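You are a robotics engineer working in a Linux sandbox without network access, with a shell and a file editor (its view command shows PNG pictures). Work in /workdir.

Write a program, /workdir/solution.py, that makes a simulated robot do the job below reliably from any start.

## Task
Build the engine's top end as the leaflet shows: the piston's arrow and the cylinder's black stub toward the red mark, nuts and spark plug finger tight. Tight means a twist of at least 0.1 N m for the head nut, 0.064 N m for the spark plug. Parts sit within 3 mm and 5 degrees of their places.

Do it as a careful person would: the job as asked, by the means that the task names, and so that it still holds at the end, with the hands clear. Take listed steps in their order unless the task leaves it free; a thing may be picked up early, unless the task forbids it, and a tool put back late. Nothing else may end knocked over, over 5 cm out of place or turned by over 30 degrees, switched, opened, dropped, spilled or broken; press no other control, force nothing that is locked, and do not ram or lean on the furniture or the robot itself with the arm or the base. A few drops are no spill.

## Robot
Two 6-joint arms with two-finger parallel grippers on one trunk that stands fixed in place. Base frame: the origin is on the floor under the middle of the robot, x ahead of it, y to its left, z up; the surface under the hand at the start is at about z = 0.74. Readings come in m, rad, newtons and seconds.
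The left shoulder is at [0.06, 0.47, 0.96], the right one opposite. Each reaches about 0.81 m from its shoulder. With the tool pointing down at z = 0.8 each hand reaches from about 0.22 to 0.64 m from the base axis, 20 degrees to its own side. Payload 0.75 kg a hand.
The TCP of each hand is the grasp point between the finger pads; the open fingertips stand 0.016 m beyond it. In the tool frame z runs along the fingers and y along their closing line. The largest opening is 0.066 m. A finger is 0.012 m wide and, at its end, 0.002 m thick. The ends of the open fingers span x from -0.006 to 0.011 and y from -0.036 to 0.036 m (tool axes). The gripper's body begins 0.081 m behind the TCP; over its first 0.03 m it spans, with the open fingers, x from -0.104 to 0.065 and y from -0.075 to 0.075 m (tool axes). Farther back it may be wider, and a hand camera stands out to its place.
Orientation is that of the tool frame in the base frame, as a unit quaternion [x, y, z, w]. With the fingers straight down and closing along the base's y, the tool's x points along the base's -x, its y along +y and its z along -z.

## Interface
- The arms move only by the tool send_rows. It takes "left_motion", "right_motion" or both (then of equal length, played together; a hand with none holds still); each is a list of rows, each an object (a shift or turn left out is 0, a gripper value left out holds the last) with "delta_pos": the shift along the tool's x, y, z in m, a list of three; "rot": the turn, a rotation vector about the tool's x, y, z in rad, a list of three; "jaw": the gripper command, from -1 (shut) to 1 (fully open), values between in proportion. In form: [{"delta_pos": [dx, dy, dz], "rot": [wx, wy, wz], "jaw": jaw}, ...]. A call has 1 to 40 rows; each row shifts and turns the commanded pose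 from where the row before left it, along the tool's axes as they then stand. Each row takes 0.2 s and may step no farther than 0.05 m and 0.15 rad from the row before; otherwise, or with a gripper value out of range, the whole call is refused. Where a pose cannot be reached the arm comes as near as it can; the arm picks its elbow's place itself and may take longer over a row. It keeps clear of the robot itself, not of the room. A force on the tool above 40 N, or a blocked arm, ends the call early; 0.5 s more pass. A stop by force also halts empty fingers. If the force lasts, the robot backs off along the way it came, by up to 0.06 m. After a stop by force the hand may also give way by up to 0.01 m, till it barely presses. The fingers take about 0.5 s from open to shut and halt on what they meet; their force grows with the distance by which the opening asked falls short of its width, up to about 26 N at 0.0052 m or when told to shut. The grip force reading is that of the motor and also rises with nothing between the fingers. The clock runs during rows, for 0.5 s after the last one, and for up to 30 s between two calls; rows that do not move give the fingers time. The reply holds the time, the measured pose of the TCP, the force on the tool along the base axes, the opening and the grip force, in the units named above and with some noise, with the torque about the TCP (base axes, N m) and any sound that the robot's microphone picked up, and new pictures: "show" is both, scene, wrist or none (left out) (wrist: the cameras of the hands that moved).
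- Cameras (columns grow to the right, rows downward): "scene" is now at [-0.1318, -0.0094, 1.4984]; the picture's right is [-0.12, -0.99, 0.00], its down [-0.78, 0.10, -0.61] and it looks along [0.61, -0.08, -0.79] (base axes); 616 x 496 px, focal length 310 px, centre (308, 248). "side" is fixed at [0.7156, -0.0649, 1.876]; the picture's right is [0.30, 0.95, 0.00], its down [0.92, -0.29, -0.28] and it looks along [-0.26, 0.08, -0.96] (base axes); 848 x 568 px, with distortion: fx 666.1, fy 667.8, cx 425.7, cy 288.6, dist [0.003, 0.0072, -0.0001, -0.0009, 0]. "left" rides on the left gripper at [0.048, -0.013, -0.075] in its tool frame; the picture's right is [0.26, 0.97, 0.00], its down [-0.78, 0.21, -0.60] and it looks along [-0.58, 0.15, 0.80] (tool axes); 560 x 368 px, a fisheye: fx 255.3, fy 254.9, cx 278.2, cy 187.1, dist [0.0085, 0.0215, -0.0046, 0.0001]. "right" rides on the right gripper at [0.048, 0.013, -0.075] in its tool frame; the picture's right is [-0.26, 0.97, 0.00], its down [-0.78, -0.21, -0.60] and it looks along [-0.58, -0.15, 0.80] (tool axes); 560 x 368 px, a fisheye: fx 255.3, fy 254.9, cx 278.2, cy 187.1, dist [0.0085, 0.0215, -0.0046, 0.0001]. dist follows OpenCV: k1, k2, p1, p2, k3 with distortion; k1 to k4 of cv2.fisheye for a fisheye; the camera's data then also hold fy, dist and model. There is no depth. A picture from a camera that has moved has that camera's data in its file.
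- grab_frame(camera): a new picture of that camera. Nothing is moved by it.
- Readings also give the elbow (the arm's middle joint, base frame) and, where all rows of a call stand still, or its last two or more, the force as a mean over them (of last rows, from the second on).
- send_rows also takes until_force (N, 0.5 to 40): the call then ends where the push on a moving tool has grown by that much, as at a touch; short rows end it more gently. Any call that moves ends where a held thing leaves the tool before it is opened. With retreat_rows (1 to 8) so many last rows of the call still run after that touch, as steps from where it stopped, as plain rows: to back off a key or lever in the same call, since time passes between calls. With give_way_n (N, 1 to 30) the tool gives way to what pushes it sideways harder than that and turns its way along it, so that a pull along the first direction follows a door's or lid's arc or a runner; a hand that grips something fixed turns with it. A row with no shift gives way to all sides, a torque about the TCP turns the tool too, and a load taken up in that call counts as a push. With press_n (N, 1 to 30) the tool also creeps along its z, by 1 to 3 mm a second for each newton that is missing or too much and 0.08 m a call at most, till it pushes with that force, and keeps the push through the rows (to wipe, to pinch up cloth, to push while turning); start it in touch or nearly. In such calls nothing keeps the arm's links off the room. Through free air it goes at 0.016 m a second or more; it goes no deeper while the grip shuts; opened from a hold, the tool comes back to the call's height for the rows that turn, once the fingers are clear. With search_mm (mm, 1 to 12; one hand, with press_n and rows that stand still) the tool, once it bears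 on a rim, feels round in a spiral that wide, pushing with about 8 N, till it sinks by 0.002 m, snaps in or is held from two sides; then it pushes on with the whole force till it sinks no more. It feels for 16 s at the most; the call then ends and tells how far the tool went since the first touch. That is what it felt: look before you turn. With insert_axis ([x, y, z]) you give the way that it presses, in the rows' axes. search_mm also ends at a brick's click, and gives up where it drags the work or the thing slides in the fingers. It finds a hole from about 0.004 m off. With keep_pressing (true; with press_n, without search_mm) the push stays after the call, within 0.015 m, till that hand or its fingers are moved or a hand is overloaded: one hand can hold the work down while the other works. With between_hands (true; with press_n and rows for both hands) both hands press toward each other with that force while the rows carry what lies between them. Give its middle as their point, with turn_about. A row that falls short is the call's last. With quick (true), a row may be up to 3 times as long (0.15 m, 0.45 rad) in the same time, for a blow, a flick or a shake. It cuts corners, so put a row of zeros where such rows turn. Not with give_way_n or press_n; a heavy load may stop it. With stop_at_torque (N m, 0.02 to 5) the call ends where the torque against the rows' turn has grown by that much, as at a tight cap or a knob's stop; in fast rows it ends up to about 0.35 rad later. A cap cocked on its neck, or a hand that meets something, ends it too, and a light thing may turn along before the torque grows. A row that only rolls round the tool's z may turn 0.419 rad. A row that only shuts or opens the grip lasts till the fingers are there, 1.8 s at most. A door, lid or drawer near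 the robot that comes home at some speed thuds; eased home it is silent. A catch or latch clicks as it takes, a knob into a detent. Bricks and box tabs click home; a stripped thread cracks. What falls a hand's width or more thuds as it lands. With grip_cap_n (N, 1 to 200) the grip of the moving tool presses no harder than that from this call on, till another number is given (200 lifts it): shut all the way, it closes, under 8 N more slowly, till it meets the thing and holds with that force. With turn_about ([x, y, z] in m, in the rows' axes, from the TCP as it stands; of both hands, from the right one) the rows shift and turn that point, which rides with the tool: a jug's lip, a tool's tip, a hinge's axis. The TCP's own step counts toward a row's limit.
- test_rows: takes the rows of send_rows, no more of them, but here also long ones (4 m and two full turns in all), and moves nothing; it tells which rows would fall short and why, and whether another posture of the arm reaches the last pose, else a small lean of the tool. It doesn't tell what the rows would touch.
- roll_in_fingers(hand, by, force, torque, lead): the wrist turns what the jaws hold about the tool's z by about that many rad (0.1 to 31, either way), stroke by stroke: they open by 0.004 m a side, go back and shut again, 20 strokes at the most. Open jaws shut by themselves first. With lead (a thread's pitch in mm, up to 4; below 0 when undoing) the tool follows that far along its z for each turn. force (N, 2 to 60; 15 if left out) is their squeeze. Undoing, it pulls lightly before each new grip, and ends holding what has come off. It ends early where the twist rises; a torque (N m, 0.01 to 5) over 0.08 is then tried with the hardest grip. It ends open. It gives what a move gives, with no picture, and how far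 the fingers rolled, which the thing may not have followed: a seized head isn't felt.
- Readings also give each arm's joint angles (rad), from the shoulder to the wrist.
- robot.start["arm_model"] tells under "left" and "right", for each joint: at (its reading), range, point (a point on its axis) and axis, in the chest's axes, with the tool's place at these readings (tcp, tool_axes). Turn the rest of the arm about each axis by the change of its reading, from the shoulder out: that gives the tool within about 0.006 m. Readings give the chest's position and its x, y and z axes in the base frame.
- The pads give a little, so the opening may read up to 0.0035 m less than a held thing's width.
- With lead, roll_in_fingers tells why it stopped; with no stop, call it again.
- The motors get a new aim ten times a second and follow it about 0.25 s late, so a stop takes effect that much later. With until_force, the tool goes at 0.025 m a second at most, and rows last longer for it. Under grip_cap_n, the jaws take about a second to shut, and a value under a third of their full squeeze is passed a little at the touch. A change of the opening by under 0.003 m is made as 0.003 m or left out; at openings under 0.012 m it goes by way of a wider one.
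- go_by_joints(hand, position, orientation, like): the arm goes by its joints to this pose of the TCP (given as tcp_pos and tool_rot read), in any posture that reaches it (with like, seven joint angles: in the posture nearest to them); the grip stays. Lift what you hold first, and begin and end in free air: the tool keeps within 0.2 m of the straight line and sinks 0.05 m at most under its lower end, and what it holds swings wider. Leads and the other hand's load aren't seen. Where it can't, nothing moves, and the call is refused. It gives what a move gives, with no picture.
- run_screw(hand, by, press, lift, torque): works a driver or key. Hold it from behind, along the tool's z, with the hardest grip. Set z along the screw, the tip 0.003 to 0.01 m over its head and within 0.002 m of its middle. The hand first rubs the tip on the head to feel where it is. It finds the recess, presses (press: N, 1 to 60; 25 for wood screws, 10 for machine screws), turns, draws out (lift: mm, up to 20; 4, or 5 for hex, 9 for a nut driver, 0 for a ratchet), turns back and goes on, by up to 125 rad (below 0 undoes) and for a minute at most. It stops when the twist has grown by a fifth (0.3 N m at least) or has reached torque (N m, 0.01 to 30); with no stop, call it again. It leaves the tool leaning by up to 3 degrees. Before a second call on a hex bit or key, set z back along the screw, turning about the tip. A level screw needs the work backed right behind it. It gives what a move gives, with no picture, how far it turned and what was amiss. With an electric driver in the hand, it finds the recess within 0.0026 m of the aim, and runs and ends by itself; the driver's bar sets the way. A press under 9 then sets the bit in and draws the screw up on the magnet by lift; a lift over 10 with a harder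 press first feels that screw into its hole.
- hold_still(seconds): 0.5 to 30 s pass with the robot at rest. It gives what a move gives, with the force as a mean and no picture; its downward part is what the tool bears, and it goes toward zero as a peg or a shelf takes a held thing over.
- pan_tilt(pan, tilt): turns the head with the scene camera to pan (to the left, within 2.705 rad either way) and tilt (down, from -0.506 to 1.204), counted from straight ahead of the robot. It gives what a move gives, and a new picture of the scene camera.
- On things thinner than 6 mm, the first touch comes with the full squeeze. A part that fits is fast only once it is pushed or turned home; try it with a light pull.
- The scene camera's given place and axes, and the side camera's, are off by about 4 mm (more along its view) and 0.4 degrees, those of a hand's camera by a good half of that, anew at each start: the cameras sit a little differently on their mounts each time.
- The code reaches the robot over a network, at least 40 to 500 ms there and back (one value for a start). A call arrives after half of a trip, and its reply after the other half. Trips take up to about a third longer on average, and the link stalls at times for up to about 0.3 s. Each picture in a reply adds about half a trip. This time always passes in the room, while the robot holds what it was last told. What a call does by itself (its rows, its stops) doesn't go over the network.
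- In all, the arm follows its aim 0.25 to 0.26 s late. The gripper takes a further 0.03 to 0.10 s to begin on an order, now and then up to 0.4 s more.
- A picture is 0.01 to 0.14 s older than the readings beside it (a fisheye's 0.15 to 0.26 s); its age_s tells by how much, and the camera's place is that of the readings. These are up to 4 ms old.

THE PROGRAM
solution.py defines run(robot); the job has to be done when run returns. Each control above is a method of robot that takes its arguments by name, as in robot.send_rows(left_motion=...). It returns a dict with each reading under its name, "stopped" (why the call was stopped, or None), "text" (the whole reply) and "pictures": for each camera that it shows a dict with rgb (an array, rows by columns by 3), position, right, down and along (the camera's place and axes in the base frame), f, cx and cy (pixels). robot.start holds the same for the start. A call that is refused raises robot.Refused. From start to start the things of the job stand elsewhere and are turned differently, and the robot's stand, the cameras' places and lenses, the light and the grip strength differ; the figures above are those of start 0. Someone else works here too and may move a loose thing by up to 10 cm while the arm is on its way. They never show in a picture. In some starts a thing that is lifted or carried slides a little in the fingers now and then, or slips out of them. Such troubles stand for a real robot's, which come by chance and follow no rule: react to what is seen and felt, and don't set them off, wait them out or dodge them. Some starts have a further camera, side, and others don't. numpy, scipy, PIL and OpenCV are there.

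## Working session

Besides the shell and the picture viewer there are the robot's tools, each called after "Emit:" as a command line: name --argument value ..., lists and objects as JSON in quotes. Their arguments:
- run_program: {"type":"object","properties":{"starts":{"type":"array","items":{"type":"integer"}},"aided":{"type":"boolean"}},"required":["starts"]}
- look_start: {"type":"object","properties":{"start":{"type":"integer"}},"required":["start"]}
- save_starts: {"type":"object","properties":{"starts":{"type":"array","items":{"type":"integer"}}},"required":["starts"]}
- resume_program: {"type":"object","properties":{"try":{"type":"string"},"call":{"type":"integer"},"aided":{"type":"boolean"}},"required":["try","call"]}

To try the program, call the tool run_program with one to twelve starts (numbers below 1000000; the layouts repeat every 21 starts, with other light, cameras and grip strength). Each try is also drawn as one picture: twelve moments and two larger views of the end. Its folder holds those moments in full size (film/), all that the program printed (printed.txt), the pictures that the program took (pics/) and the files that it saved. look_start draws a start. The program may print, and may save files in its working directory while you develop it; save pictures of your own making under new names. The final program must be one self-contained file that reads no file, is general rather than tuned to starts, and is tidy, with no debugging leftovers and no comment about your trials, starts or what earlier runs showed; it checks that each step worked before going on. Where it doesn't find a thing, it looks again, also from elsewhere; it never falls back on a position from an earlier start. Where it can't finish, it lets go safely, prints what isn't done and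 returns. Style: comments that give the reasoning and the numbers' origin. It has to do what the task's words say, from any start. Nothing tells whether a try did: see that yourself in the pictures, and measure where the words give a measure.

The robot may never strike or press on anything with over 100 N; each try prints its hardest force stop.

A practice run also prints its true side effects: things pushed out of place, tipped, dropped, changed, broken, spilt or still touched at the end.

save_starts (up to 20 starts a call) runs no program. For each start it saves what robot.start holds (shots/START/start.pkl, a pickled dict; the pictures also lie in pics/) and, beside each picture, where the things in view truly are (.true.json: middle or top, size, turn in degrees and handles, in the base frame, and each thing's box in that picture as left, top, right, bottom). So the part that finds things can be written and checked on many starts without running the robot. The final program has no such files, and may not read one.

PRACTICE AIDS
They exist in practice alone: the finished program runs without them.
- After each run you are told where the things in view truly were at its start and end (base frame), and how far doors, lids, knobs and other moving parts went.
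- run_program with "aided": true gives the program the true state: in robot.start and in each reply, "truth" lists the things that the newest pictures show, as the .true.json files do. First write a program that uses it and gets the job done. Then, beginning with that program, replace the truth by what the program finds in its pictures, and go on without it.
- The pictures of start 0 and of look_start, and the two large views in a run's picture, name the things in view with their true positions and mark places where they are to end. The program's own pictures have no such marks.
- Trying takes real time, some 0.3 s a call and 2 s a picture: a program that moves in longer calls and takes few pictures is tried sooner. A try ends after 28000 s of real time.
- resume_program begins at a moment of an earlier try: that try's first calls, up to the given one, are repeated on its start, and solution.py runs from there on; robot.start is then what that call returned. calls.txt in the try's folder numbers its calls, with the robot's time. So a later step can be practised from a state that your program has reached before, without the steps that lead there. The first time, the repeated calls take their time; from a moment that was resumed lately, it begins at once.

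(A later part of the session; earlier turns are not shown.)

```bash
cd /workdir; cat src/m_handle.py src/p_job.py dev/harness.py dev/main.py
```

```text
# ----------------------------------------------------------------------------------------------
# Handling: choosing a grip, taking, putting down and handing over.
# ----------------------------------------------------------------------------------------------

APPROACH = pose(-np.outer([0, 0.012, 0.028, 0.05], Z))      # a grip, and the hand's way to it
# How well a part's place in the fingers is known, in the tool's axes at the fingertips: the pads
# centre and align it, but it may shift along them and swing about their closing line.
GRIP_DOUBT = doubt(np.array([1.0, 0.4, 1.0]), np.array([1.2, 3.0, 1.2]))


def posture_costs(arm, poses, opening, obstacles, load=None, needed=1 * MM):
    """The cost of each row of tool poses (many rows, a few poses each); infinite if one of them is
    out of reach or too near to something."""
    q = joints_for(arm.side, poses[:, 0])
    q = joints_for(arm.side, poses, q[:, None])
    costs = arm.strain(q).max(1)
    costs[np.abs(np.diff(q, axis=1)).max((1, 2), initial=0) > 0.9] = np.inf
    for k in range(poses.shape[1]):
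        ok = np.flatnonzero(np.isfinite(costs))
        if len(ok):
            gap = clearance(arm.side, q[ok, k], opening, obstacles, load, 0.008)
            costs[ok] += np.where(gap < needed, np.inf, (1 - gap / 0.008) ** 2)
    return costs


class Handler(Finder):
    def pick_costs(self, arm, thing, T, grips, obstacles=None):
        """Of taking a thing that lies at T with each of these grips."""
        if obstacles is None:
            obstacles = self.obstacles(arm, [thing], other_arm=False)
        tool = T @ grips
        poses = np.concatenate([tool[:, None] @ APPROACH, shifted(tool, 0.025 * Z)[:, None]], 1)
        return posture_costs(arm, poses, thing.kind.opening, obstacles + [(thing.shape, T)])

    def hold(self, arm, thing, grip):
        """Takes note that the fingers have shut on a thing, and so have centred and aligned it."""
        pad = pose(TIP)
        off = change_between(grip @ pad, inv(thing.T) @ arm.T @ pad) * [1, 0, 1, 0, 1, 0]
        local = pad @ inv(nudged(grip @ pad, off))
        thing.set(local, doubt_at(GRIP_DOUBT, inv(pad) @ local), arm)
        arm.held = thing

    def reach_for(self, arm, thing, grip):
        """Brings the open fingers round a thing, looking at it anew on the way in, and shuts them."""
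        kind = thing.kind
        self.jaw(arm, kind.opening)
        self.travel(arm, joints_for(arm.side, thing.T @ grip @ APPROACH[-1]))
        for back in (0.05, 0.018):
            self.settle(arm, thing.T @ grip @ pose(-back * Z), 2 * MM, 2 * MM, tries=2)
            view, = self.shoot(arm)
            if not self.track(view, thing).good:
                raise Trouble("the %s isn't where it was" % kind.name)
        self.slide(arm, thing.T @ grip @ pose(-0.005 * Z))
        self.settle(arm, thing.T @ grip, 0.7 * MM, 0.7 * MM)
        self.jaw(arm, 0, kind.squeeze)
        self.send({arm: [{}] * 2})
        note('grip', kind.name, arm.side, 'width', arm.opening, 'off', mmdeg(change_between(thing.T @ grip, arm.T)))  #D
        if not -0.005 < arm.opening - kind.width < 0.004:
            self.jaw(arm, kind.opening)
            raise Trouble('the fingers missed the %s' % kind.name)

    def take(self, arm, thing, grip):
        self.reach_for(arm, thing, grip)
        self.hold(arm, thing, grip)
        lifted = shifted(arm.T, 0.018 * Z)
        self.slide(arm, lifted)
        self.slide(arm, shifted(lifted, 0.012 * Z) @ pose(-0.025 * Z))

    def let_go(self, arm, opening, T, cov, parent=None):
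        """Opens the fingers on a thing that now has the pose T, and backs away from it."""
        thing, arm.held = arm.held, None
        self.jaw(arm, opening)
        thing.set(T, cov, parent)
        self.slide(arm, arm.T @ pose(-0.05 * Z))

    def check_hold(self, arm, views):
        """Finds the held thing in the fingers anew, since it may have slid on the way."""
        thing = arm.held
        if arm.opening < thing.kind.width - 0.005:
            raise Trouble('the %s has slipped out' % thing.kind.name)
        for looseness in (2.0, 20.0):
            thing.loosen(doubt_at(GRIP_DOUBT * looseness, inv(pose(TIP)) @ thing.local))
            if any([self.track(view, thing).good for view in views]):
                return
        raise Trouble("the %s isn't to be seen in the fingers" % thing.kind.name)

    def hand_over(self, thing, goal_costs):
        """From the left hand to the right, in the air before the engine; each holds one end."""
        left, right, kind = self.left, self.right, thing.kind
        self.check_hold(left, self.shoot(left))
        places = np.array([pose((x, y, z), rz(a * DEG)) for x in (0.3, 0.36) for y in (-0.04, 0.04)
                           for z in (0.91, 0.98) for a in (-115, -90, -65, 65, 90, 115)])
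        tools = places @ inv(thing.local)
        room = self.obstacles(left, other_arm=False)
        costs = posture_costs(left, tools[:, None], left.opening, room, carry(thing.local, kind.skin), 0.007)
        costs += 60 * (FAR - clearance('left', joints_for('left', tools), left.opening, room))
        fit_for_goal = np.flatnonzero(np.isfinite(goal_costs))
        options = []
        for k in np.argsort(costs)[:8]:
            obstacles = room + left.body(joints_for('left', tools[k]))
            total = costs[k] + goal_costs[fit_for_goal] + self.pick_costs(
                right, thing, places[k], kind.grips[fit_for_goal], obstacles)
            options.append((total.min(), k, fit_for_goal[total.argmin()]))
        cost, k, grip = min(options)
        note('hand over', cost, places[k][:3, 3], grip_name(kind.grips[grip]))  #D
        if np.isinf(cost):
            raise Trouble('no way to hand over the %s' % kind.name)
        self.travel(left, joints_for('left', tools[k]))
        self.check_hold(left, self.shoot(left))
        self.reach_for(right, thing, kind.grips[grip])
        self.hold(right, thing, kind.grips[grip])
        left.held = None
        self.jaw(left, kind.opening)
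        self.slide(left, left.T @ pose(-0.06 * Z))

    def free_spots(self, thing, arm):
        """Level places on the table to put a thing down on, the best first."""
        near_edge = self.engine.T[0, 3] - 0.22 + 0.02 + thing.shape.radius
        spots = np.array([(x, y, TABLE) for x in np.arange(near_edge, 0.62, 0.02) for y in np.arange(-0.5, 0.25, 0.02)])
        gaps = np.min([shape.distance(carry(inv(T), spots + 0.004 * Z), 0.12)
                       for shape, T in self.obstacles(arm, [thing], other_arm=False)], axis=0)
        gaps -= np.linalg.norm(thing.kind.skin[:, :2], axis=1).max() if thing.kind is not PLUG else 0.035
        reach = [np.linalg.norm(spots - SHOULDER[a.side] * [1, 1, 0] - TABLE * Z, axis=1) for a in (arm, self.right)]
        costs = sum((np.abs(r - 0.42) / 0.15) ** 2 for r in reach) - np.minimum(gaps, 0.05) / 0.025
        chosen = []
        for k in np.argsort(costs):
            if gaps[k] > 0.008 and all(norm(spots[k] - s) > 0.035 for s in chosen):
                chosen.append(spots[k])
        return chosen[:6]

    def relay(self, arm, thing, grips, costs, goal_costs):
        """The best of these grips to move a thing with, and where to, so that the right hand can
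        then take it as the goal asks: (cost, grip, pose)."""
        kind, best = thing.kind, (np.inf, None, None)
        few = np.argsort(costs)[:min(np.isfinite(costs).sum(), 60)]
        wanted = np.argsort(goal_costs)[:min(np.isfinite(goal_costs).sum(), 60)]
        for rank, spot in enumerate(self.free_spots(thing, arm)):
            for yaw in np.arange(0, 360, 15) * DEG:
                T = pose(spot, rz(yaw))
                after = (self.pick_costs(self.right, thing, T, kind.grips[wanted]) + goal_costs[wanted]).min()
                if after + 0.3 * rank < best[0]:
                    total = after + 0.3 * rank + costs[few] + self.pick_costs(arm, thing, T, grips[few])
                    best = min(best, (total.min(), grips[few[total.argmin()]], T), key=lambda b: b[0])
            if np.isfinite(best[0]) and rank >= 1:
                break
        return best

    def put(self, arm, T):
        """Sets the held thing down on the table."""
        thing = arm.held
        self.travel(arm, joints_for(arm.side, shifted(T, 0.035 * Z) @ inv(thing.local)))
        self.check_hold(arm, self.shoot(arm))
        self.slide(arm, shifted(T, 0.012 * Z) @ inv(thing.local))
        self.settle(arm, shifted(T, 0.004 * Z) @ inv(thing.local), 2 * MM, 1 * MM, tries=3)
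        self.slide(arm, shifted(T, -0.002 * Z) @ inv(thing.local), force=-1.0 * Z)
        note('put at', mmdeg(change_between(T, thing.T)))  #D
        self.slide(arm, arm.T, force=0 * Z)
        self.let_go(arm, thing.kind.opening, T, doubt(np.array([3, 3, 0.5]), np.array([0.5, 0.5, 4])))

    def fetch(self, thing, goal_costs):
        """Gets a thing into the right hand with a grip that suits the goal."""
        kind, right = thing.kind, self.right
        for _ in range(4):
            arm = self.nearer_arm(thing.middle)
            self.park(self.other(arm))
            self.inspect(thing, arm)
            costs = {a: self.pick_costs(a, thing, thing.T, kind.grips) for a in self.arms}
            direct = costs[right] + goal_costs
            note('fetch', kind.name, 'direct', direct.min(), [c.min() for c in costs.values()], truth_off(self, thing))  #D
            if direct.min() < 7:
                self.park(self.left)
                return self.take(right, thing, kind.grips[direct.argmin()])
            if kind in (BASE_GASKET, HEAD_GASKET, PIN):
                # Such a thing can't be taken up from the bare table, so it is held by one end.
                at, lean = kind.grips[:, 0, :] @ np.r_[TIP, 1], -kind.grips[:, 0, 2]
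                ends = costs[self.left] + np.where((at * lean > 0) & (np.abs(at) > 0.6 * np.abs(at).max()),
                                                   8 * (np.abs(lean) - 0.68) ** 2, np.inf)
                self.park(right)
                self.take(self.left, thing, kind.grips[ends.argmin()])
                return self.hand_over(thing, goal_costs)
            cost, grip, T, arm = min((self.relay(a, thing, kind.grips, costs[a], goal_costs) + (a,)
                                      for a in self.arms if np.isfinite(costs[a]).any()),
                                     key=lambda b: b[0], default=(np.inf, None, None, None))
            if np.isinf(cost):
                raise Trouble('no grip on the %s' % kind.name)
            note('relay', arm.side, cost, grip_name(grip), T[:3, 3], heading(T[:3, 0]) / DEG)  #D
            self.park(self.other(arm))
            self.take(arm, thing, grip)
            self.put(arm, T)
        raise Trouble('the %s never lies right' % kind.name)

    def park(self, arm):
        if norm(arm.true_q - self.home(arm)) > 0.1:
            self.travel(arm, self.home(arm))

# ----------------------------------------------------------------------------------------------
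# The job.
# ----------------------------------------------------------------------------------------------

class Job(Handler):
    head_camera = None

    def goal_costs(self, thing, seat, rise):
        """Of lowering a part by `rise` onto its seat with each grip, and letting go of it there."""
        kind = thing.kind
        obstacles = self.obstacles(self.right, [thing], other_arm=False)
        costs = []
        for turned in kind.turns:
            tool = self.engine.T @ seat @ turned @ kind.grips
            down = [shifted(tool, share * rise * Z) for share in (1, 0.66, 0.33)]
            poses = np.stack(down + [tool @ back for back in APPROACH], 1)
            costs.append(posture_costs(self.right, poses, min(kind.width + 0.006, FULL_OPENING), obstacles))
        at = carry(kind.grips, TIP[None])[:, 0]
        return np.min(costs, axis=0) + (np.abs(at[:, 0]) / 0.02) ** 2

    def watch(self, points):
        """Brings the left hand's camera to where it sees the work."""
        self.travel(self.left, self.vantage(self.left, points, 0.15, slope=25 * DEG))

    def look_at_work(self):
        views = self.shoot(self.right, self.left)
        for view in views:
            self.track(view, self.engine)
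        self.track(views[1], self.right, 0.6)
        return views

    def align(self, thing, target, across=0.35 * MM, along=1.0 * MM, axis=Z):
        """Brings the held part to a pose on the engine, until the pictures agree that it is there."""
        for attempt in range(4):
            point = thing.local[:3, 3]
            self.settle(self.right, self.engine.T @ target @ inv(thing.local), across, along, axis, point)
            for view in self.look_at_work():
                self.track(view, thing)
            miss = change_between(self.engine.T @ target, thing.T)
            note('align', mmdeg(miss), 'sd', mmdeg(np.sqrt(np.diag(self.belief.doubt_between(self.engine, thing)))), truth_off(self, thing))  #D
            off = thing.T[:3, 3] - (self.engine.T @ target)[:3, 3]
            if norm(off - axis * (off @ axis)) < 1.8 * across and abs(off @ axis) < 2 * along and norm(miss[3:]) < 1.3 * DEG:
                return

    def sink(self, thing, seat, down_to, most=5.0):
        """Lowers the held part toward its seat, pressing harder as it sticks; returns its height."""
        force, height = 0.0, (inv(self.engine.T @ seat) @ thing.T)[2, 3]
        while height > down_to + 0.7 * MM and force <= most:
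            goal = max(height - 0.006, down_to - 0.5 * MM)
            self.slide(self.right, self.engine.T @ shifted(seat, goal * Z) @ inv(thing.local), 0.004, -force * Z)
            height, before = (inv(self.engine.T @ seat) @ thing.T)[2, 3], height
            note('sink', 'F', force, mmdeg(change_between(self.engine.T @ seat, thing.T)))  #D
            force = force + 1.25 if before - height < 0.3 * (before - goal) else 0.5 * force
        return height

    def stack(self, thing, seat_mm, entry_mm, drop_mm):
        """Puts a part on from above: it meets its guides at the height `entry_mm`, and is let go
        `drop_mm` over its seat."""
        kind, right = thing.kind, self.right
        seat, rise = pose(seat_mm * MM * Z), (STUD_TOP - seat_mm + 15) * MM
        self.fetch(thing, self.goal_costs(thing, shifted(seat, drop_mm * MM * Z), rise))
        tools = self.engine.T @ shifted(seat @ kind.turns, rise * Z) @ inv(thing.local)
        k = np.argmin(right.strain(joints_for('right', tools)))
        seat = seat @ kind.turns[k]
        self.park(self.left) if norm(self.left.T[:2, 3] - self.engine.T[:2, 3]) < 0.12 else None
        self.travel(right, joints_for('right', tools[k]))
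        self.watch(carry(self.engine.T, np.array([(*stud, z) for stud in STUDS for z in (entry_mm - 10, entry_mm)]) * MM))
        self.check_hold(right, self.look_at_work())
        self.settle(right, self.engine.T @ shifted(seat, rise * Z) @ inv(thing.local), 1 * MM, 2 * MM, tries=3)
        self.align(thing, shifted(seat, (entry_mm + 4 - seat_mm) * MM * Z))
        height = self.sink(thing, seat, drop_mm * MM)
        for view in self.look_at_work():  #D
            self.track(view, thing)  #D
        note('sunk', height, mmdeg(change_between(self.engine.T @ seat, thing.T)), truth_off(self, thing))  #D
        self.slide(right, right.T, force=0 * Z)
        self.let_go(right, min(kind.width + 0.006, FULL_OPENING), seat, doubt(np.array([0.7, 0.7, 2]), 2), self.engine)
        for view in self.look_at_work():
            self.track(view, thing)
        note('placed', mmdeg(change_between(seat, thing.local)), truth_off(self, thing))  #D

# ---------------- dev harness ----------------
import pickle, time, traceback, base64, zlib
np.set_printoptions(linewidth=200,suppress=True,precision=3)
DEV=dict(lines=[],fits=[],calls=0,t=0,truth={},sends=[],cpu=0)
def note(*a):
    DEV['lines'].append('%4d %4.0f '%(DEV['calls'],DEV['t'])+' '.join(('%.4g'%x if isinstance(x,float) else str(x)) for x in a))
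def mmdeg(c): return '['+' '.join('%.1f'%x for x in np.r_[c[:3]*1e3,c[3:]/DEG])+']'
def grip_name(G):
    z=G[:3,2]; y=G[:3,1]; x=np.cross(y,Z)
    return 'at%s az%.0f p%.0f'%(np.round(carry(G,TIP)*1e3),heading(x)/DEG,np.arctan2(z@x,-z[2])/DEG)
NAMES={'base gasket':'green base gasket','head gasket':'copper head gasket','piston':'piston','pin':'wrist pin','cylinder':'finned cylinder','head':'cylinder head','nut':'head nut','plug':'spark plug'}
def truth_off(job,thing):
    c=[t for t in DEV['truth'].get('last',[]) if t['name']==NAMES[thing.kind.name]]
    if not c: return ''
    m=thing.middle if thing.kind is not CYLINDER else carry(thing.T,[0,0,0.027])
    t=min(c,key=lambda t:norm(t['centre']-m))
    return 'TRUE %s yaw %s tilt %s est-true %s'%(np.round(carry(inv(job.engine.T),t['centre'])*1e3),t['yaw'],t['tilt'],np.round((m-t['centre'])*1e3,1))
class Spy:
    def __init__(s,r): s._r=r; s.start=r.start; s.Refused=r.Refused
    def __getattr__(s,n):
        f=getattr(s._r,n)
        def g(**k):
            r=f(**k); DEV['calls']+=1; DEV['t']=r.get('t',DEV['t'])
            if r.get('truth'): DEV['truth']['last']=r['truth']
            for c,p in r.get('pictures',{}).items(): p['name']='%03d_%s'%(DEV['calls'],c)
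            if r.get('stopped'): note('STOPPED',r['stopped'])
            for l in r['text'].split('\n'):
                if l and not l.startswith(('t:','left_','right_','chest','head pan','left joints','right joints','truth','taken')) and not r.get('pictures'): note('TEXT',l[:200])
            DEV['reply']={a:b for a,b in r.items() if a not in('pictures','text')}
            return r
        return g
_vi=View.__init__
def _init(s,p): _vi(s,p); s.pic=p
View.__init__=_init
def _label(f): return f.kind.name if getattr(f,'kind',None) else 'hand '+f.side if isinstance(f,Arm) else 'engine' if f.shape is ENGINE else 'board'
def _shape_key(sh):
    for k,v in globals().items():
        if v is sh: return k
        if isinstance(v,Kind) and v.shape is sh: return k+'.shape'
    return None
PICS={}
_track=Rig.track
def track(s,view,frame,*a,**k):
    prior=inv(view.camera.T)@frame.T
    f=_track(s,view,frame,*a,**k); own=frame is view.camera.parent
    name=view.pic.get('name','000')
    if name not in PICS: PICS[name]={**view.pic,'rgb':cv2.imencode('.png',view.rgb)[1]}
    hands={id(a.shape):'hand_shape(%.1f)'%(a.opening/MM) for a in s.arms}
    key=lambda sh: hands.get(id(sh)) or _shape_key(sh)
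    DEV['fits'].append(dict(pic=name,what=_label(frame),shape=key(frame.shape),T=f.T,prior=prior,cov=f.cov,score=f.score,count=f.count,good=f.good,surprise=f.surprise,cam=view.camera.T,covers=[(key(sh),T) for sh,T in view.covers],truth=DEV['truth'].get('last'),held=isinstance(getattr(frame,'parent',None),Arm)))
    if not own or not f.good: note('  fit',name,_label(frame),'%.2f n%d s%.1f'%(f.score,f.count,f.surprise),'' if f.good else 'BAD',mmdeg(change_between(prior,f.T)))
    return f
Rig.track=track
_send=Rig.send
def send(s,rows,**k):
    q0={a.side:a.q for a in rows}
    try: return _send(s,rows,**k)
    finally:
        for a in rows: DEV['sends'].append(dict(call=DEV['calls'],side=a.side,q0=q0[a.side],q=a.q,aim=a.aim,lead=a.lead.copy(),play=a.play.copy(),push=a.push,rows=len(rows[a]),T=a.T,reply=DEV.get('reply')))
Rig.send=send
_settle=Rig.settle
def settle(s,arm,goal,across=0.5*MM,along=1.0*MM,axis=Z,point=TIP,tries=7):
    n=DEV['calls']; r=_settle(s,arm,goal,across,along,axis,point,tries)
    if across<1*MM: note('  settle',arm.side,DEV['calls']-n,'calls',r,mmdeg(np.r_[carry(arm.T,point)-carry(goal,point),turn_of(arm.T[:3,:3]@goal[:3,:3].T)]))
    return r
Rig.settle=settle
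def from_truth(job,truth):
    kinds={NAMES[k.name]:k for k in (BASE_GASKET,HEAD_GASKET,PISTON,PIN,CYLINDER,HEAD,NUT,PLUG)}
    for t in truth:
        c=np.array(t['centre']); yaw=t['yaw']*DEG; k=kinds.get(t['name'])
        if 'board' in t['name']:
            sh=PIN_BOARD if 'piston' in t['name'] else PLUG_BOARD
            if not any(x.shape is sh for x in job.things): job.things.append(Thing(job.belief,sh,pose((c[0],c[1],TABLE),rz(yaw)),flat_doubt(1,1)))
        if k is None or any(x.kind is k and (k is not NUT or norm(x.middle-c)<0.012) for x in job.things): continue
        if k is PIN: T=pose(c,rz(yaw+np.pi/2)); cov=doubt(1.5,2)
        elif t['tilt']>60: T=pose(c,rz(yaw)@ry(np.pi/2))@pose(-k.shape.middle); cov=doubt(2,30)
        else: T=pose(c,rz(yaw))@pose(-k.shape.middle*[0,0,1]); cov=doubt(1.5,np.array([1,1,0])*t['tilt']*0.6+1)
        job.things.append(Thing(job.belief,k.shape,T,cov,k))
def dump():
    open('notes.txt','w').write('\n'.join(DEV['lines'])+'\n')
    pickle.dump(dict(fits=DEV['fits'],sends=DEV['sends'],pics=PICS,extra=DEV.get('extra')),open('dev.pkl','wb'))
def run(robot):
    t0=time.process_time()
    try: main(Spy(robot))
    except Exception:
        tb=traceback.format_exc(); note(tb); print(tb[-500:])
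    finally:
        note('END cpu',time.process_time()-t0); print(DEV['lines'][-1]); dump()
def main(robot):
    job=Job(robot)
    for arm in job.arms: job.park(arm)
    job.find_engine(job.overview()); note('engine',job.engine.T[:3,3],heading(job.engine.T[:3,0])/DEG)
    E=job.engine.T[:3,3]
    job.room.append((Shape().prism(box(300,900),0,300,edges='').done(),pose((E[0]+0.37,0.35,TABLE),ry(0.25))))
    job.room.append((Shape().prism(box(2000,100),0,1500,edges='').done(),pose((0.5,-0.70,0))))
    from_truth(job,robot.start['truth']); from_truth(job,DEV['truth']['last'])
    for arm in job.arms:
        job.calibrate(arm); job.park(arm); note('cal',arm.side,arm.error[:6]/DEG,arm.error[6:12]*1e3,job.engine.T[:3,3])
    part=lambda k:[t for t in job.things if t.kind is k][0]
    job.stack(part(BASE_GASKET),DECK,STUD_TOP,8)
    job.stack(part(PISTON),EYE-PIN_HOLE,EYE+8.6,-3)
```

Emit:
run_program --starts '[0,8,13,2]' --aided true

```text
start 0: the program ran to its end; ended at 242 s after 151 calls; force stops 0; side effects: te piston is still touched; picture: runs/006_start0/film.png
truly, at the start (base frame, m): piston middle [0.623, 0.086, 0.757], turned 2.0 degrees; wrist pin middle [0.37, 0.187, 0.766], turned -89.0 degrees; green base gasket middle [0.365, 0.307, 0.763], turned -89.0 degrees; finned cylinder middle [0.565, 0.273, 0.772], turned -53.0 degrees; copper head gasket middle [0.481, -0.289, 0.763], turned -67.0 degrees; cylinder head middle [0.56, -0.207, 0.761], turned -33.0 degrees; head nut middle [0.322, -0.069, 0.748], turned 29.0 degrees; head nut middle [0.682, -0.305, 0.748], turned -70.0 degrees; head nut middle [0.417, 0.0, 0.756], turned 157.0 degrees; head nut middle [0.474, -0.446, 0.748], turned -158.0 degrees; spark plug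 middle [0.291, -0.333, 0.748], turned -49.0 degrees; piston parts board middle [0.421, 0.248, 0.752], turned -89.0 degrees; head parts board middle [0.555, -0.322, 0.753], turned -67.0 degrees
truly, at the end (base frame, m): piston middle [0.463, -0.044, 0.943], turned -89.0 degrees; wrist pin middle [0.37, 0.187, 0.766], turned -89.0 degrees; green base gasket middle [0.462, -0.046, 0.833], turned -90.0 degrees; finned cylinder middle [0.565, 0.273, 0.772], turned -53.0 degrees; copper head gasket middle [0.481, -0.289, 0.763], turned -67.0 degrees; cylinder head middle [0.56, -0.207, 0.761], turned -33.0 degrees; head nut middle [0.322, -0.069, 0.748], turned 29.0 degrees; head nut middle [0.682, -0.305, 0.748], turned -70.0 degrees; head nut middle [0.417, 0.0, 0.756], turned 157.0 degrees; head nut middle [0.474, -0.446, 0.748], turned -158.0 degrees; spark plug middle [0.291, -0.333, 0.748], turned -49.0 degrees; piston parts board middle [0.421, 0.248, 0.752], turned -89.0 degrees; head parts board middle [0.555, -0.322, 0.753], turned -67.0 degrees; top end leaflet middle [0.793, 0.208, 0.873], turned -83.0 degrees
^^^^^^^^^^^^^^^^^^^^^^^^^^^^^^^^^^^^^^^^^^^^^^^^^^^^^^^^^^^^^^^^^^
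  File "solution.py", line 1497, in watch
    self.travel(self.left, self.vantage(self.left, points, 0.15, slope=25 * DEG))
    ~~~~~~~~~~~^^^^^^^^^^^^^^^^^^^^^^^^^^^^^^^^^^^^^^^^^^^^^^^^^^^^^^^^^^^^^^^^^^
  File "solution.py", line 1107, in travel
    way = self.route(arm, goal)
  File "solution.py", line 1092, in route
    raise Trouble('no clear way for the %s arm' % arm.side)
<run_path>.Trouble: no clear way for the left arm

 151  242 END cpu 13.59

start 8: the program ran to its end; ended at 185 s after 108 calls; force stops 0; side effects: none; picture: runs/006_start8/film.png
truly, at the start (base frame, m): piston middle [0.474, -0.058, 0.765], turned 83.0 degrees; wrist pin middle [0.366, 0.098, 0.766], turned -93.0 degrees; green base gasket middle [0.37, 0.218, 0.763], turned -93.0 degrees; finned cylinder middle [0.546, 0.032, 0.773], turned -69.0 degrees; copper head gasket middle [0.393, -0.34, 0.763], turned -90.0 degrees; cylinder head middle [0.399, -0.143, 0.759], turned 92.0 degrees; head nut middle [0.275, -0.33, 0.748], turned -8.0 degrees; head nut middle [0.541, -0.459, 0.758], turned -133.0 degrees; head nut middle [0.304, -0.456, 0.748], turned -99.0 degrees; spark plug middle [0.584, -0.415, 0.748], turned 68.0 degrees; head parts board middle [0.448, -0.4, 0.753], turned -90.0 degrees; folded blue t-shirt middle [0.48, 0.704, 0.769], turned -89.0 degrees; folded blue t-shirt middle [0.488, 0.695, 0.749], turned -91.0 degrees; piston parts board middle [0.422, 0.155, 0.752], turned -93.0 degrees
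truly, at the end (base frame, m): piston middle [0.474, -0.058, 0.765], turned 83.0 degrees; wrist pin middle [0.366, 0.098, 0.766], turned -93.0 degrees; green base gasket middle [0.463, -0.145, 0.833], turned -90.0 degrees; finned cylinder middle [0.546, 0.032, 0.773], turned -69.0 degrees; copper head gasket middle [0.393, -0.34, 0.763], turned -90.0 degrees; cylinder head middle [0.399, -0.143, 0.759], turned 92.0 degrees; head nut middle [0.509, -0.204, 0.756], turned 40.0 degrees; head nut middle [0.275, -0.33, 0.748], turned -8.0 degrees; head nut middle [0.541, -0.459, 0.758], turned -133.0 degrees; head nut middle [0.304, -0.456, 0.748], turned -99.0 degrees; spark plug middle [0.584, -0.415, 0.748], turned 68.0 degrees; head parts board middle [0.448, -0.4, 0.753], turned -90.0 degrees; piston parts board middle [0.422, 0.155, 0.752], turned -93.0 degrees; top end leaflet middle [0.752, 0.056, 0.873], turned -96.0 degrees; folded blue t-shirt middle [0.48, 0.704, 0.769], turned -89.0 degrees; folded blue t-shirt middle [0.488, 0.695, 0.749], turned -91.0 degrees
ng, arm)
    ~~~~~~~~~~~~^^^^^^^^^^^^
  File "solution.py", line 1271, in inspect
    self.travel(arm, self.vantage(arm, points, 0.115 + thing.shape.radius, rays, slope * DEG))
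    ~~~~~~~~~~~^^^^^^^^^^^^^^^^^^^^^^^^^^^^^^^^^^^^^^^^^^^^^^^^^^^^^^^^^^^^^^^^^^^^^^^^^^^^^^^
  File "solution.py", line 1107, in travel
    way = self.route(arm, goal)
  File "solution.py", line 1092, in route
    raise Trouble('no clear way for the %s arm' % arm.side)
<run_path>.Trouble: no clear way for the right arm

 108  185 END cpu 10.46

start 13: the program ran to its end; ended at 324 s after 198 calls; force stops 0; side effects: none; picture: runs/006_start13/film.png
truly, at the start (base frame, m): piston middle [0.537, 0.071, 0.757], turned 78.0 degrees; wrist pin middle [0.405, 0.183, 0.766], turned -95.0 degrees; green base gasket middle [0.412, 0.303, 0.763], turned -95.0 degrees; finned cylinder middle [0.318, 0.032, 0.767], turned 98.0 degrees; copper head gasket middle [0.468, -0.221, 0.763], turned -80.0 degrees; cylinder head middle [0.31, -0.155, 0.751], turned 102.0 degrees; head nut middle [0.369, -0.267, 0.748], turned -37.0 degrees; head nut middle [0.374, -0.166, 0.748], turned 30.0 degrees; head nut middle [0.465, -0.419, 0.748], turned 0.0 degrees; head nut middle [0.287, -0.466, 0.748], turned 121.0 degrees; spark plug middle [0.592, -0.402, 0.748], turned -66.0 degrees; head parts board middle [0.532, -0.27, 0.753], turned -80.0 degrees; piston parts board middle [0.462, 0.238, 0.752], turned -95.0 degrees
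truly, at the end (base frame, m): piston middle [0.463, -0.045, 0.867], turned -90.0 degrees; wrist pin middle [0.405, 0.183, 0.766], turned -95.0 degrees; green base gasket middle [0.464, -0.045, 0.833], turned 90.0 degrees; finned cylinder middle [0.319, 0.034, 0.767], turned 99.0 degrees; copper head gasket middle [0.468, -0.221, 0.763], turned -80.0 degrees; cylinder head middle [0.31, -0.155, 0.751], turned 102.0 degrees; head nut middle [0.369, -0.267, 0.748], turned -37.0 degrees; head nut middle [0.374, -0.166, 0.748], turned 30.0 degrees; head nut middle [0.465, -0.419, 0.748], turned 0.0 degrees; head nut middle [0.287, -0.466, 0.748], turned 121.0 degrees; spark plug middle [0.592, -0.402, 0.748], turned -66.0 degrees; piston parts board middle [0.462, 0.238, 0.752], turned -95.0 degrees; top end leaflet middle [0.705, 0.114, 0.873], turned -86.0 degrees; head parts board middle [0.532, -0.27, 0.753], turned -80.0 degrees
 198  323 END cpu 16.16

start 2: the program ran to its end; ended at 199 s after 106 calls; force stops 0; side effects: none; picture: runs/006_start2/film.png
truly, at the start (base frame, m): piston middle [0.428, 0.025, 0.757], turned -112.0 degrees; wrist pin middle [0.469, 0.16, 0.766], turned -102.0 degrees; green base gasket middle [0.49, 0.278, 0.763], turned -102.0 degrees; finned cylinder middle [0.468, 0.108, 0.777], turned -12.0 degrees; copper head gasket middle [0.569, -0.244, 0.763], turned -87.0 degrees; cylinder head middle [0.7, -0.278, 0.761], turned 141.0 degrees; head nut middle [0.402, -0.046, 0.748], turned 133.0 degrees; head nut middle [0.393, -0.11, 0.748], turned 85.0 degrees; head nut middle [0.486, -0.312, 0.748], turned 67.0 degrees; head nut middle [0.637, -0.364, 0.758], turned 143.0 degrees; spark plug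 middle [0.465, -0.077, 0.748], turned -44.0 degrees; piston parts board middle [0.532, 0.208, 0.752], turned -102.0 degrees
truly, at the end (base frame, m): piston middle [0.428, 0.025, 0.757], turned -112.0 degrees; wrist pin middle [0.469, 0.16, 0.766], turned -102.0 degrees; green base gasket middle [0.563, -0.045, 0.833], turned -90.0 degrees; finned cylinder middle [0.468, 0.108, 0.777], turned -12.0 degrees; copper head gasket middle [0.569, -0.244, 0.763], turned -87.0 degrees; cylinder head middle [0.7, -0.278, 0.761], turned 141.0 degrees; head nut middle [0.402, -0.046, 0.748], turned 133.0 degrees; head nut middle [0.393, -0.11, 0.748], turned 85.0 degrees; head nut middle [0.486, -0.312, 0.748], turned 67.0 degrees; head nut middle [0.637, -0.364, 0.758], turned 143.0 degrees; spark plug middle [0.465, -0.077, 0.748], turned -44.0 degrees; piston parts board middle [0.532, 0.208, 0.752], turned -102.0 degrees; head parts board middle [0.627, -0.301, 0.753], turned -87.0 degrees; top end leaflet middle [0.807, 0.119, 0.873], turned -85.0 degrees
       ~~~~~~~~~~^^^^^^^^^^^^^^^^^^^^^^^^^^^^^^^^^^^^^^^^^^^^
  File "solution.py", line 1419, in relay
    after = (self.pick_costs(self.right, thing, T, kind.grips[wanted]) + goal_costs[wanted]).min()
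    return umr_minimum(a, axis, None, out, keepdims, initial, where)
ValueError: zero-size array to reduction operation minimum which has no identity

 106  199 END cpu 10.2
```

```bash
cd /workdir; cat runs/006_start13/notes.txt | cut -c1-200
```

```text
   3    5   fit 003_scene engine 0.78 n176 s0.4  [0.2 -0.5 0.6 0.0 -0.2 -0.1]
   3    5 engine [ 0.456 -0.044  0.74 ] -89.9
   5   10   fit 005_left engine 0.74 n425 s1.1  [6.2 -0.5 -9.6 0.0 0.1 -1.6]
   7   14   fit 007_left engine 0.68 n525 s1.2  [1.2 2.7 3.6 0.5 -0.7 0.1]
   9   22   fit 009_left engine 0.71 n550 s1.1  [-0.3 -0.5 -1.6 -0.0 -0.1 -0.1]
  11   28   fit 011_left engine 0.71 n555 s1.9  [-0.2 -0.1 1.0 -0.1 0.2 0.0]
  12   31 cal left [-0.358 -0.764 -0.233  0.862  1.309 -2.24 ] [0.    1.02  2.809 3.546 2.475 0.   ] [ 0.457 -0.045  0.74 ]
  14   35   fit 014_right engine 0.68 n422 s2.3  [-2.4 13.5 -3.8 1.4 0.6 -4.2]
  16   39   fit 016_right engine 0.69 n547 s1.9  [-1.7 1.3 -0.0 0.5 0.3 -0.3]
  18   44   fit 018_right engine 0.69 n454 s1.3  [1.3 -0.2 0.1 -0.2 -0.3 -0.1]
  20   53   fit 020_right engine 0.60 n549 s2.3  [0.6 -0.8 -2.4 -0.5 0.0 0.0]
  21   57 cal right [-0.689 -0.361 -0.425  1.176  2.632 -4.794] [0.    0.036 3.86  4.09  1.325 0.   ] [ 0.456 -0.046  0.74 ]
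  23   60   fit 023_left base gasket 0.81 n243 s3.2  [2.2 -4.9 2.3 0.7 0.0 0.0]
  25   65   fit 025_left base gasket 0.82 n197 s2.2  [1.2 -1.0 -1.4 -0.3 -0.5 -0.1]
  25   65 fetch base gasket direct inf [np.float64(0.24745378391972578), np.float64(inf)] TRUE [-349.  -46.   23.] yaw -95.0 tilt 0 est-true [-3.6 -1.7  1.4]
  28   68   fit 028_left base gasket 0.84 n197 s1.0  [0.1 -0.3 -0.4 -0.1 -0.1 0.0]
  31   72   fit 031_left base gasket 0.86 n233 s1.0  [0.4 0.0 -0.1 -0.0 0.0 0.0]
  39   79   settle left 7 calls True [0.1 -0.6 0.6 0.2 -0.2 0.1]
  41   82 grip base gasket left width 0.0572 off [-0.1 1.2 -0.4 -0.3 -0.5 -0.3]
  44   86   fit 044_left base gasket 0.85 n247 s0.2  [0.0 0.2 -0.1 -0.0 0.0 -0.5]
  44   86 hand over 1.113 [ 0.36 -0.04  0.98] at[ 3.  0. -2.] az0 p55
  46   95   fit 046_left base gasket 0.61 n250 s1.1  [1.5 -0.0 -0.0 -0.1 0.8 -0.2]
  50  102   fit 050_right base gasket 0.72 n197 s2.8  [-0.8 -0.2 -0.5 -0.3 -0.8 -0.0]
  53  106   fit 053_right base gasket 0.65 n242 s1.9  [-0.4 -0.3 0.4 -0.1 -0.3 0.1]
  56  110   settle right 2 calls True [-0.6 0.1 -0.3 -0.1 0.0 -0.0]
  58  112 grip base gasket right width 0.0572 off [1.5 0.3 1.2 0.1 0.2 0.3]
  63  122   fit 063_right engine 0.60 n335 s2.1  [-1.1 0.3 0.9 0.3 0.0 0.0]
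  63  122   fit 063_left engine 0.69 n502 s1.8  [1.4 -0.5 0.8 -0.1 0.0 -0.2]
  63  122   fit 063_left hand right 0.68 n137 s1.4  [-0.0 -0.3 -0.2 0.1 -0.0 0.3]
  63  122   fit 063_right base gasket 0.76 n276 s0.4  [-0.7 0.0 0.2 -0.1 -0.1 0.2]
  63  122   fit 063_left base gasket 0.93 n39 s0.4  [-0.0 0.0 0.1 -0.0 -0.0 -0.0]
  73  132   settle right 7 calls False [-0.8 -0.1 -0.3 -0.5 0.1 -1.0]
  74  133   fit 074_right engine 0.59 n404 s1.9  [-0.2 0.2 -0.1 0.2 0.0 -0.3]
  74  133   fit 074_left engine 0.63 n453 s1.1  [0.1 0.0 -0.0 -0.0 0.2 0.0]
  74  133   fit 074_left hand right 0.72 n112 s0.7  [-0.0 -0.0 -0.1 0.0 0.0 0.1]
  74  133   fit 074_right base gasket 0.70 n275 s0.3  [0.1 -0.1 -0.0 0.0 0.0 0.0]
  74  133   fit 074_left base gasket 0.75 n167 s0.7  [0.0 -0.0 -0.0 0.0 -0.1 0.0]
  74  133 align [-0.4 0.8 -0.7 0.2 0.6 -0.9] sd [0.3 0.2 0.1 0.1 0.1 0.3] TRUE [ -1.   5. 176.] yaw 89.0 tilt 1 est-true [-6.3 -1.9  0.5]
  81  141   settle right 7 calls False [-0.2 0.3 1.8 0.1 -0.7 -1.1]
  82  142   fit 082_right engine 0.60 n395 s1.7  [-0.2 0.1 0.4 0.2 0.0 -0.2]
  82  142   fit 082_left engine 0.65 n473 s1.2  [-0.1 -0.1 -0.0 -0.1 0.2 0.1]
  82  142   fit 082_left hand right 0.71 n111 s1.1  [-0.0 -0.1 -0.0 0.1 0.1 0.2]
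  82  142   fit 082_right base gasket 0.77 n276 s0.3  [-0.0 0.0 -0.0 0.0 0.1 -0.0]
  82  142   fit 082_left base gasket 0.78 n166 s0.5  [-0.0 0.0 -0.1 0.0 -0.1 0.0]
  82  142 align [0.2 0.3 1.5 -0.6 -0.1 -1.1] sd [0.3 0.2 0.1 0.1 0.1 0.2] TRUE [ -2.   6. 179.] yaw 89.0 tilt 1 est-true [-6.8 -1.4 -0.3]
  83  143 sink F 0 [-0.5 0.2 81.0 -0.5 0.0 0.4]
  84  145 sink F 0 [0.5 -0.3 78.7 -0.4 -0.3 0.2]
  85  146 sink F 0 [0.6 -0.1 75.7 -0.7 -0.2 0.2]
  86  147 sink F 0 [0.1 -0.4 72.2 -0.4 -0.1 0.2]
  87  148 sink F 0 [0.8 -0.4 69.9 -0.4 -0.3 0.2]
  88  149 sink F 0 [0.6 -0.6 67.6 -0.3 -0.3 0.2]
  89  150 sink F 0 [0.7 -0.3 65.6 -0.4 -0.3 0.2]
  90  151 sink F 0 [0.7 -0.3 64.3 -0.3 -0.3 0.2]
  91  152 sink F 1.25 [-0.4 -0.1 56.8 -0.2 0.1 0.2]
  92  153 sink F 0.625 [0.9 -0.0 51.2 -0.5 0.1 0.2]
  93  154 sink F 0.3125 [-0.3 -0.4 45.0 -0.4 0.2 0.4]
  94  155 sink F 0.1562 [0.3 -0.7 42.5 -0.4 -0.2 0.2]
  95  156 sink F 0.07812 [0.9 -0.7 40.1 -0.6 -0.2 0.2]
  96  158 sink F 0.03906 [0.5 -0.6 35.6 -0.3 -0.1 0.1]
  97  159 sink F 0.01953 [0.8 -0.4 32.4 -0.3 -0.3 0.1]
  98  160 sink F 0.009766 [1.0 -0.6 29.2 -0.3 -0.3 0.1]
  99  161 sink F 0.004883 [0.7 -0.6 26.9 -0.3 -0.4 0.1]
 100  162 sink F 0.002441 [0.9 -0.4 23.5 -0.3 -0.4 0.1]
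 101  163 sink F 0.001221 [0.9 -0.7 19.7 -0.3 -0.4 0.1]
 102  164 sink F 0.0006104 [0.7 -0.6 14.6 -0.2 -0.4 0.0]
 103  165 sink F 0.0003052 [0.8 -0.6 10.2 -0.2 -0.4 0.0]
 104  166 sink F 0.0001526 [0.2 -0.5 9.1 -0.1 -0.1 -0.0]
 105  167 sink F 7.629e-05 [0.2 -0.5 9.1 -0.1 -0.1 -0.1]
 106  168 sink F 1.25 [0.3 -0.6 9.1 -0.1 -0.1 -0.1]
 107  169 sink F 2.5 [0.2 -0.6 8.9 0.2 -0.1 -0.3]
 108  170 sink F 3.75 [0.2 -0.7 8.8 0.4 -0.1 -0.4]
 109  170   fit 109_right engine 0.54 n700 s1.3  [-0.3 -0.2 0.4 -0.1 -0.1 -0.0]
 109  170   fit 109_left engine 0.58 n392 s1.0  [-0.1 0.2 0.0 -0.1 0.1 0.0]
 109  170   fit 109_left hand right 0.74 n124 s1.7  [0.1 -0.2 -0.4 -0.1 0.0 0.0]
 109  170   fit 109_right base gasket 0.57 n210 s0.9  [-0.0 -0.0 0.0 0.0 0.1 0.0]
 109  170   fit 109_left base gasket 0.82 n117 s0.8  [0.2 0.1 -0.0 -0.0 0.1 0.0]
 109  170 sunk 0.0088 [-0.2 -0.8 8.5 0.3 0.0 -0.4] TRUE [ -1.   7. 101.] yaw 90.0 tilt 0 est-true [-6.2 -1.4  0.1]
 113  176   fit 113_right engine 0.67 n462 s1.1  [-0.3 0.1 -0.0 -0.0 -0.0 -0.1]
 113  176   fit 113_left engine 0.64 n411 s0.9  [0.0 -0.1 0.1 0.0 0.1 0.1]
 113  176   fit 113_left hand right 0.73 n95 s1.0  [0.1 0.0 -0.2 0.1 -0.0 0.1]
 113  176   fit 113_right base gasket 0.75 n152 s1.2  [0.1 -0.8 0.3 -0.1 0.4 -0.4]
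 113  176   fit 113_left base gasket 0.75 n140 s0.5  [-0.1 -0.0 -0.0 0.1 -0.1 0.0]
 113  176 placed [0.1 -0.7 0.3 -0.1 0.3 -0.3] TRUE [-1.  7. 93.] yaw 90.0 tilt 0 est-true [-6.2 -1.2 -0.1]
 116  186   fit 116_left piston 0.68 n203 s3.1  [-2.3 4.9 0.4 -0.1 -0.4 -0.2]
 118  191   fit 118_left piston 0.58 n165 s1.6  [0.5 1.0 -0.1 0.2 0.3 -0.2]
 118  191 fetch piston direct inf [np.float64(0.3472692776882077), np.float64(inf)] TRUE [-117.   78.   17.] yaw 78.0 tilt 0 est-true [-4.1 -0.4  0.7]
 118  191 relay left 2.417 at[-1. -2. 21.] az-120 p30 [ 0.288 -0.06   0.74 ] 15
 122  199   fit 122_left piston 0.69 n198 s0.7  [-0.0 0.3 -0.5 0.1 -0.1 -0.0]
 125  203   fit 125_left piston 0.68 n246 s0.8  [-0.1 0.3 0.0 0.1 -0.1 0.0]
 133  210   settle left 7 calls True [1.0 -0.0 0.2 0.3 0.4 -0.2]
 135  213 grip piston left width 0.0346 off [-1.1 1.4 0.3 -0.2 0.5 0.1]
 139  224   fit 139_left piston 0.65 n279 s0.4  [-0.4 -0.3 -0.2 0.3 0.3 -0.4]
 144  230 put at [0.5 -2.1 -0.1 -0.6 -0.0 0.1]
 150  244   fit 150_right piston 0.57 n216 s0.7  [0.4 1.4 0.5 0.2 0.0 0.4]
 152  250   fit 152_right hand right 0.63 n236 s1.5 BAD [-0.0 0.0 0.2 -0.0 0.0 0.0]
 152  250   fit 152_right piston 0.54 n159 s0.6  [-0.2 -0.1 -0.4 -0.0 -0.0 -0.2]
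 152  250 fetch piston direct 1.715 [np.float64(0.32030266861934215), np.float64(0.22852813331157945)] TRUE [  15. -164.   18.] yaw 16.0 tilt 0 est-true [-5.7  0.9  0. ]
 155  261   fit 155_right hand right 0.61 n235 s1.2 BAD [-0.0 0.0 0.1 -0.1 -0.0 -0.1]
 155  261   fit 155_right piston 0.60 n182 s0.6  [0.3 -0.2 -0.2 0.0 0.0 0.0]
 157  263   fit 157_right hand right 0.59 n235 s1.0 BAD [-0.1 0.0 0.1 -0.1 -0.0 -0.0]
 157  263   fit 157_right piston 0.58 n220 s1.1  [-0.3 0.3 -0.2 0.2 0.2 0.0]
 165  272   settle right 7 calls False [0.5 1.6 1.2 0.1 -0.1 0.1]
 167  275 grip piston right width 0.0346 off [-0.4 -0.7 -0.4 -0.4 -0.1 -0.0]
 172  291   fit 172_right engine 0.49 n217 s1.2  [-0.3 -0.1 0.4 -0.0 -0.0 -0.2]
 172  291   fit 172_left engine 0.70 n405 s2.1  [-0.7 2.0 0.1 0.3 0.1 0.4]
 172  291   fit 172_left hand right 0.68 n98 s1.5  [0.5 0.4 0.1 0.1 -0.1 0.0]
 172  291   fit 172_right piston 0.64 n249 s0.4  [-0.0 -0.3 0.5 -0.3 -0.3 -0.2]
 172  291   fit 172_left piston 0.73 n104 s1.2  [-0.0 0.2 -0.3 -0.0 -0.1 0.1]
 182  303   settle right 7 calls True [-0.1 -0.3 -0.7 0.8 -0.3 0.5]
 183  304   fit 183_right engine 0.40 n316 s2.2 BAD [0.7 -0.4 0.3 -0.2 -0.3 -0.1]
 183  304   fit 183_left engine 0.65 n415 s1.4  [-0.2 0.1 0.1 0.0 -0.0 0.2]
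 183  304   fit 183_left hand right 0.63 n153 s1.4  [-0.5 -0.2 0.3 0.1 -0.1 0.0]
 183  304   fit 183_right piston 0.67 n249 s0.6  [0.0 -0.0 0.0 0.1 -0.1 -0.0]
 183  304   fit 183_left piston 0.64 n83 s2.0  [0.1 0.4 -0.5 0.0 -0.1 0.1]
 183  304 align [-0.0 0.3 -0.7 0.4 0.8 0.4] sd [0.4 0.3 0.2 0.2 0.2 0.4] TRUE [ -1.   6. 154.] yaw -89.0 tilt 1 est-true [-5.5 -1.1  0.1]
 184  306 sink F 0 [-1.3 0.7 24.1 0.2 0.3 -0.1]
 185  307 sink F 0 [-5.8 2.4 22.2 0.7 1.0 -0.2]
 186  308 sink F 0 [-2.3 1.8 22.9 0.8 0.8 0.0]
 187  310 sink F 1.25 [-2.1 1.9 22.6 0.6 0.6 -0.3]
 188  311 sink F 2.5 [-2.2 1.8 22.5 0.6 0.7 -0.3]
 189  312 sink F 3.75 [-1.9 2.0 22.3 0.5 0.6 -0.3]
 190  313 sink F 5 [-2.3 4.3 19.6 0.9 0.6 -0.4]
 191  314 sink F 2.5 [-1.9 3.9 19.7 0.8 0.7 -0.4]
 192  315 sink F 3.75 [-1.9 3.8 19.1 0.8 0.7 -0.4]
 193  316 sink F 5 [-1.9 3.4 17.6 0.7 0.6 -0.3]
 194  317   fit 194_right engine 0.40 n309 s1.8 BAD [-0.1 0.1 -0.3 -0.1 -0.2 -0.2]
 194  317   fit 194_left engine 0.67 n384 s1.1  [0.1 -0.1 -0.0 -0.1 -0.0 0.1]
 194  317   fit 194_left hand right 0.59 n156 s2.0 BAD [-0.3 0.4 -0.5 0.1 -0.0 0.1]
 194  317   fit 194_right piston 0.21 n247 s2.5 BAD [-0.5 -0.2 0.0 -0.1 0.0 -0.0]
 194  317   fit 194_left piston 0.38 n77 s3.4 BAD [-0.0 -1.4 0.4 -0.2 -0.0 -0.0]
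 194  317 sunk 0.01756 [-1.9 3.4 17.4 0.7 0.6 -0.3] TRUE [ -2.   8. 149.] yaw -90.0 tilt 4 est-true [-4.4 -0.2 -5.4]
 198  323   fit 198_right engine 0.47 n315 s1.6  [0.3 0.2 0.0 0.1 -0.2 -0.2]
 198  323   fit 198_left engine 0.65 n384 s1.1  [0.0 -0.0 0.1 -0.0 -0.0 0.1]
 198  323   fit 198_left hand right 0.72 n140 s1.0  [0.0 -0.1 0.2 0.0 0.0 0.2]
 198  323   fit 198_right piston 0.47 n177 s5.0  [3.6 -0.6 -0.1 0.2 0.8 -1.0]
 198  323   fit 198_left piston 0.44 n96 s4.8 BAD [-0.9 1.2 0.1 0.6 0.2 -0.6]
 198  323 placed [3.2 -0.6 -0.2 0.2 0.8 -1.0] TRUE [ -1.   6. 127.] yaw -90.0 tilt 12 est-true [-6.2 -4.4 -1.1]
 198  323 END cpu 16.16
```

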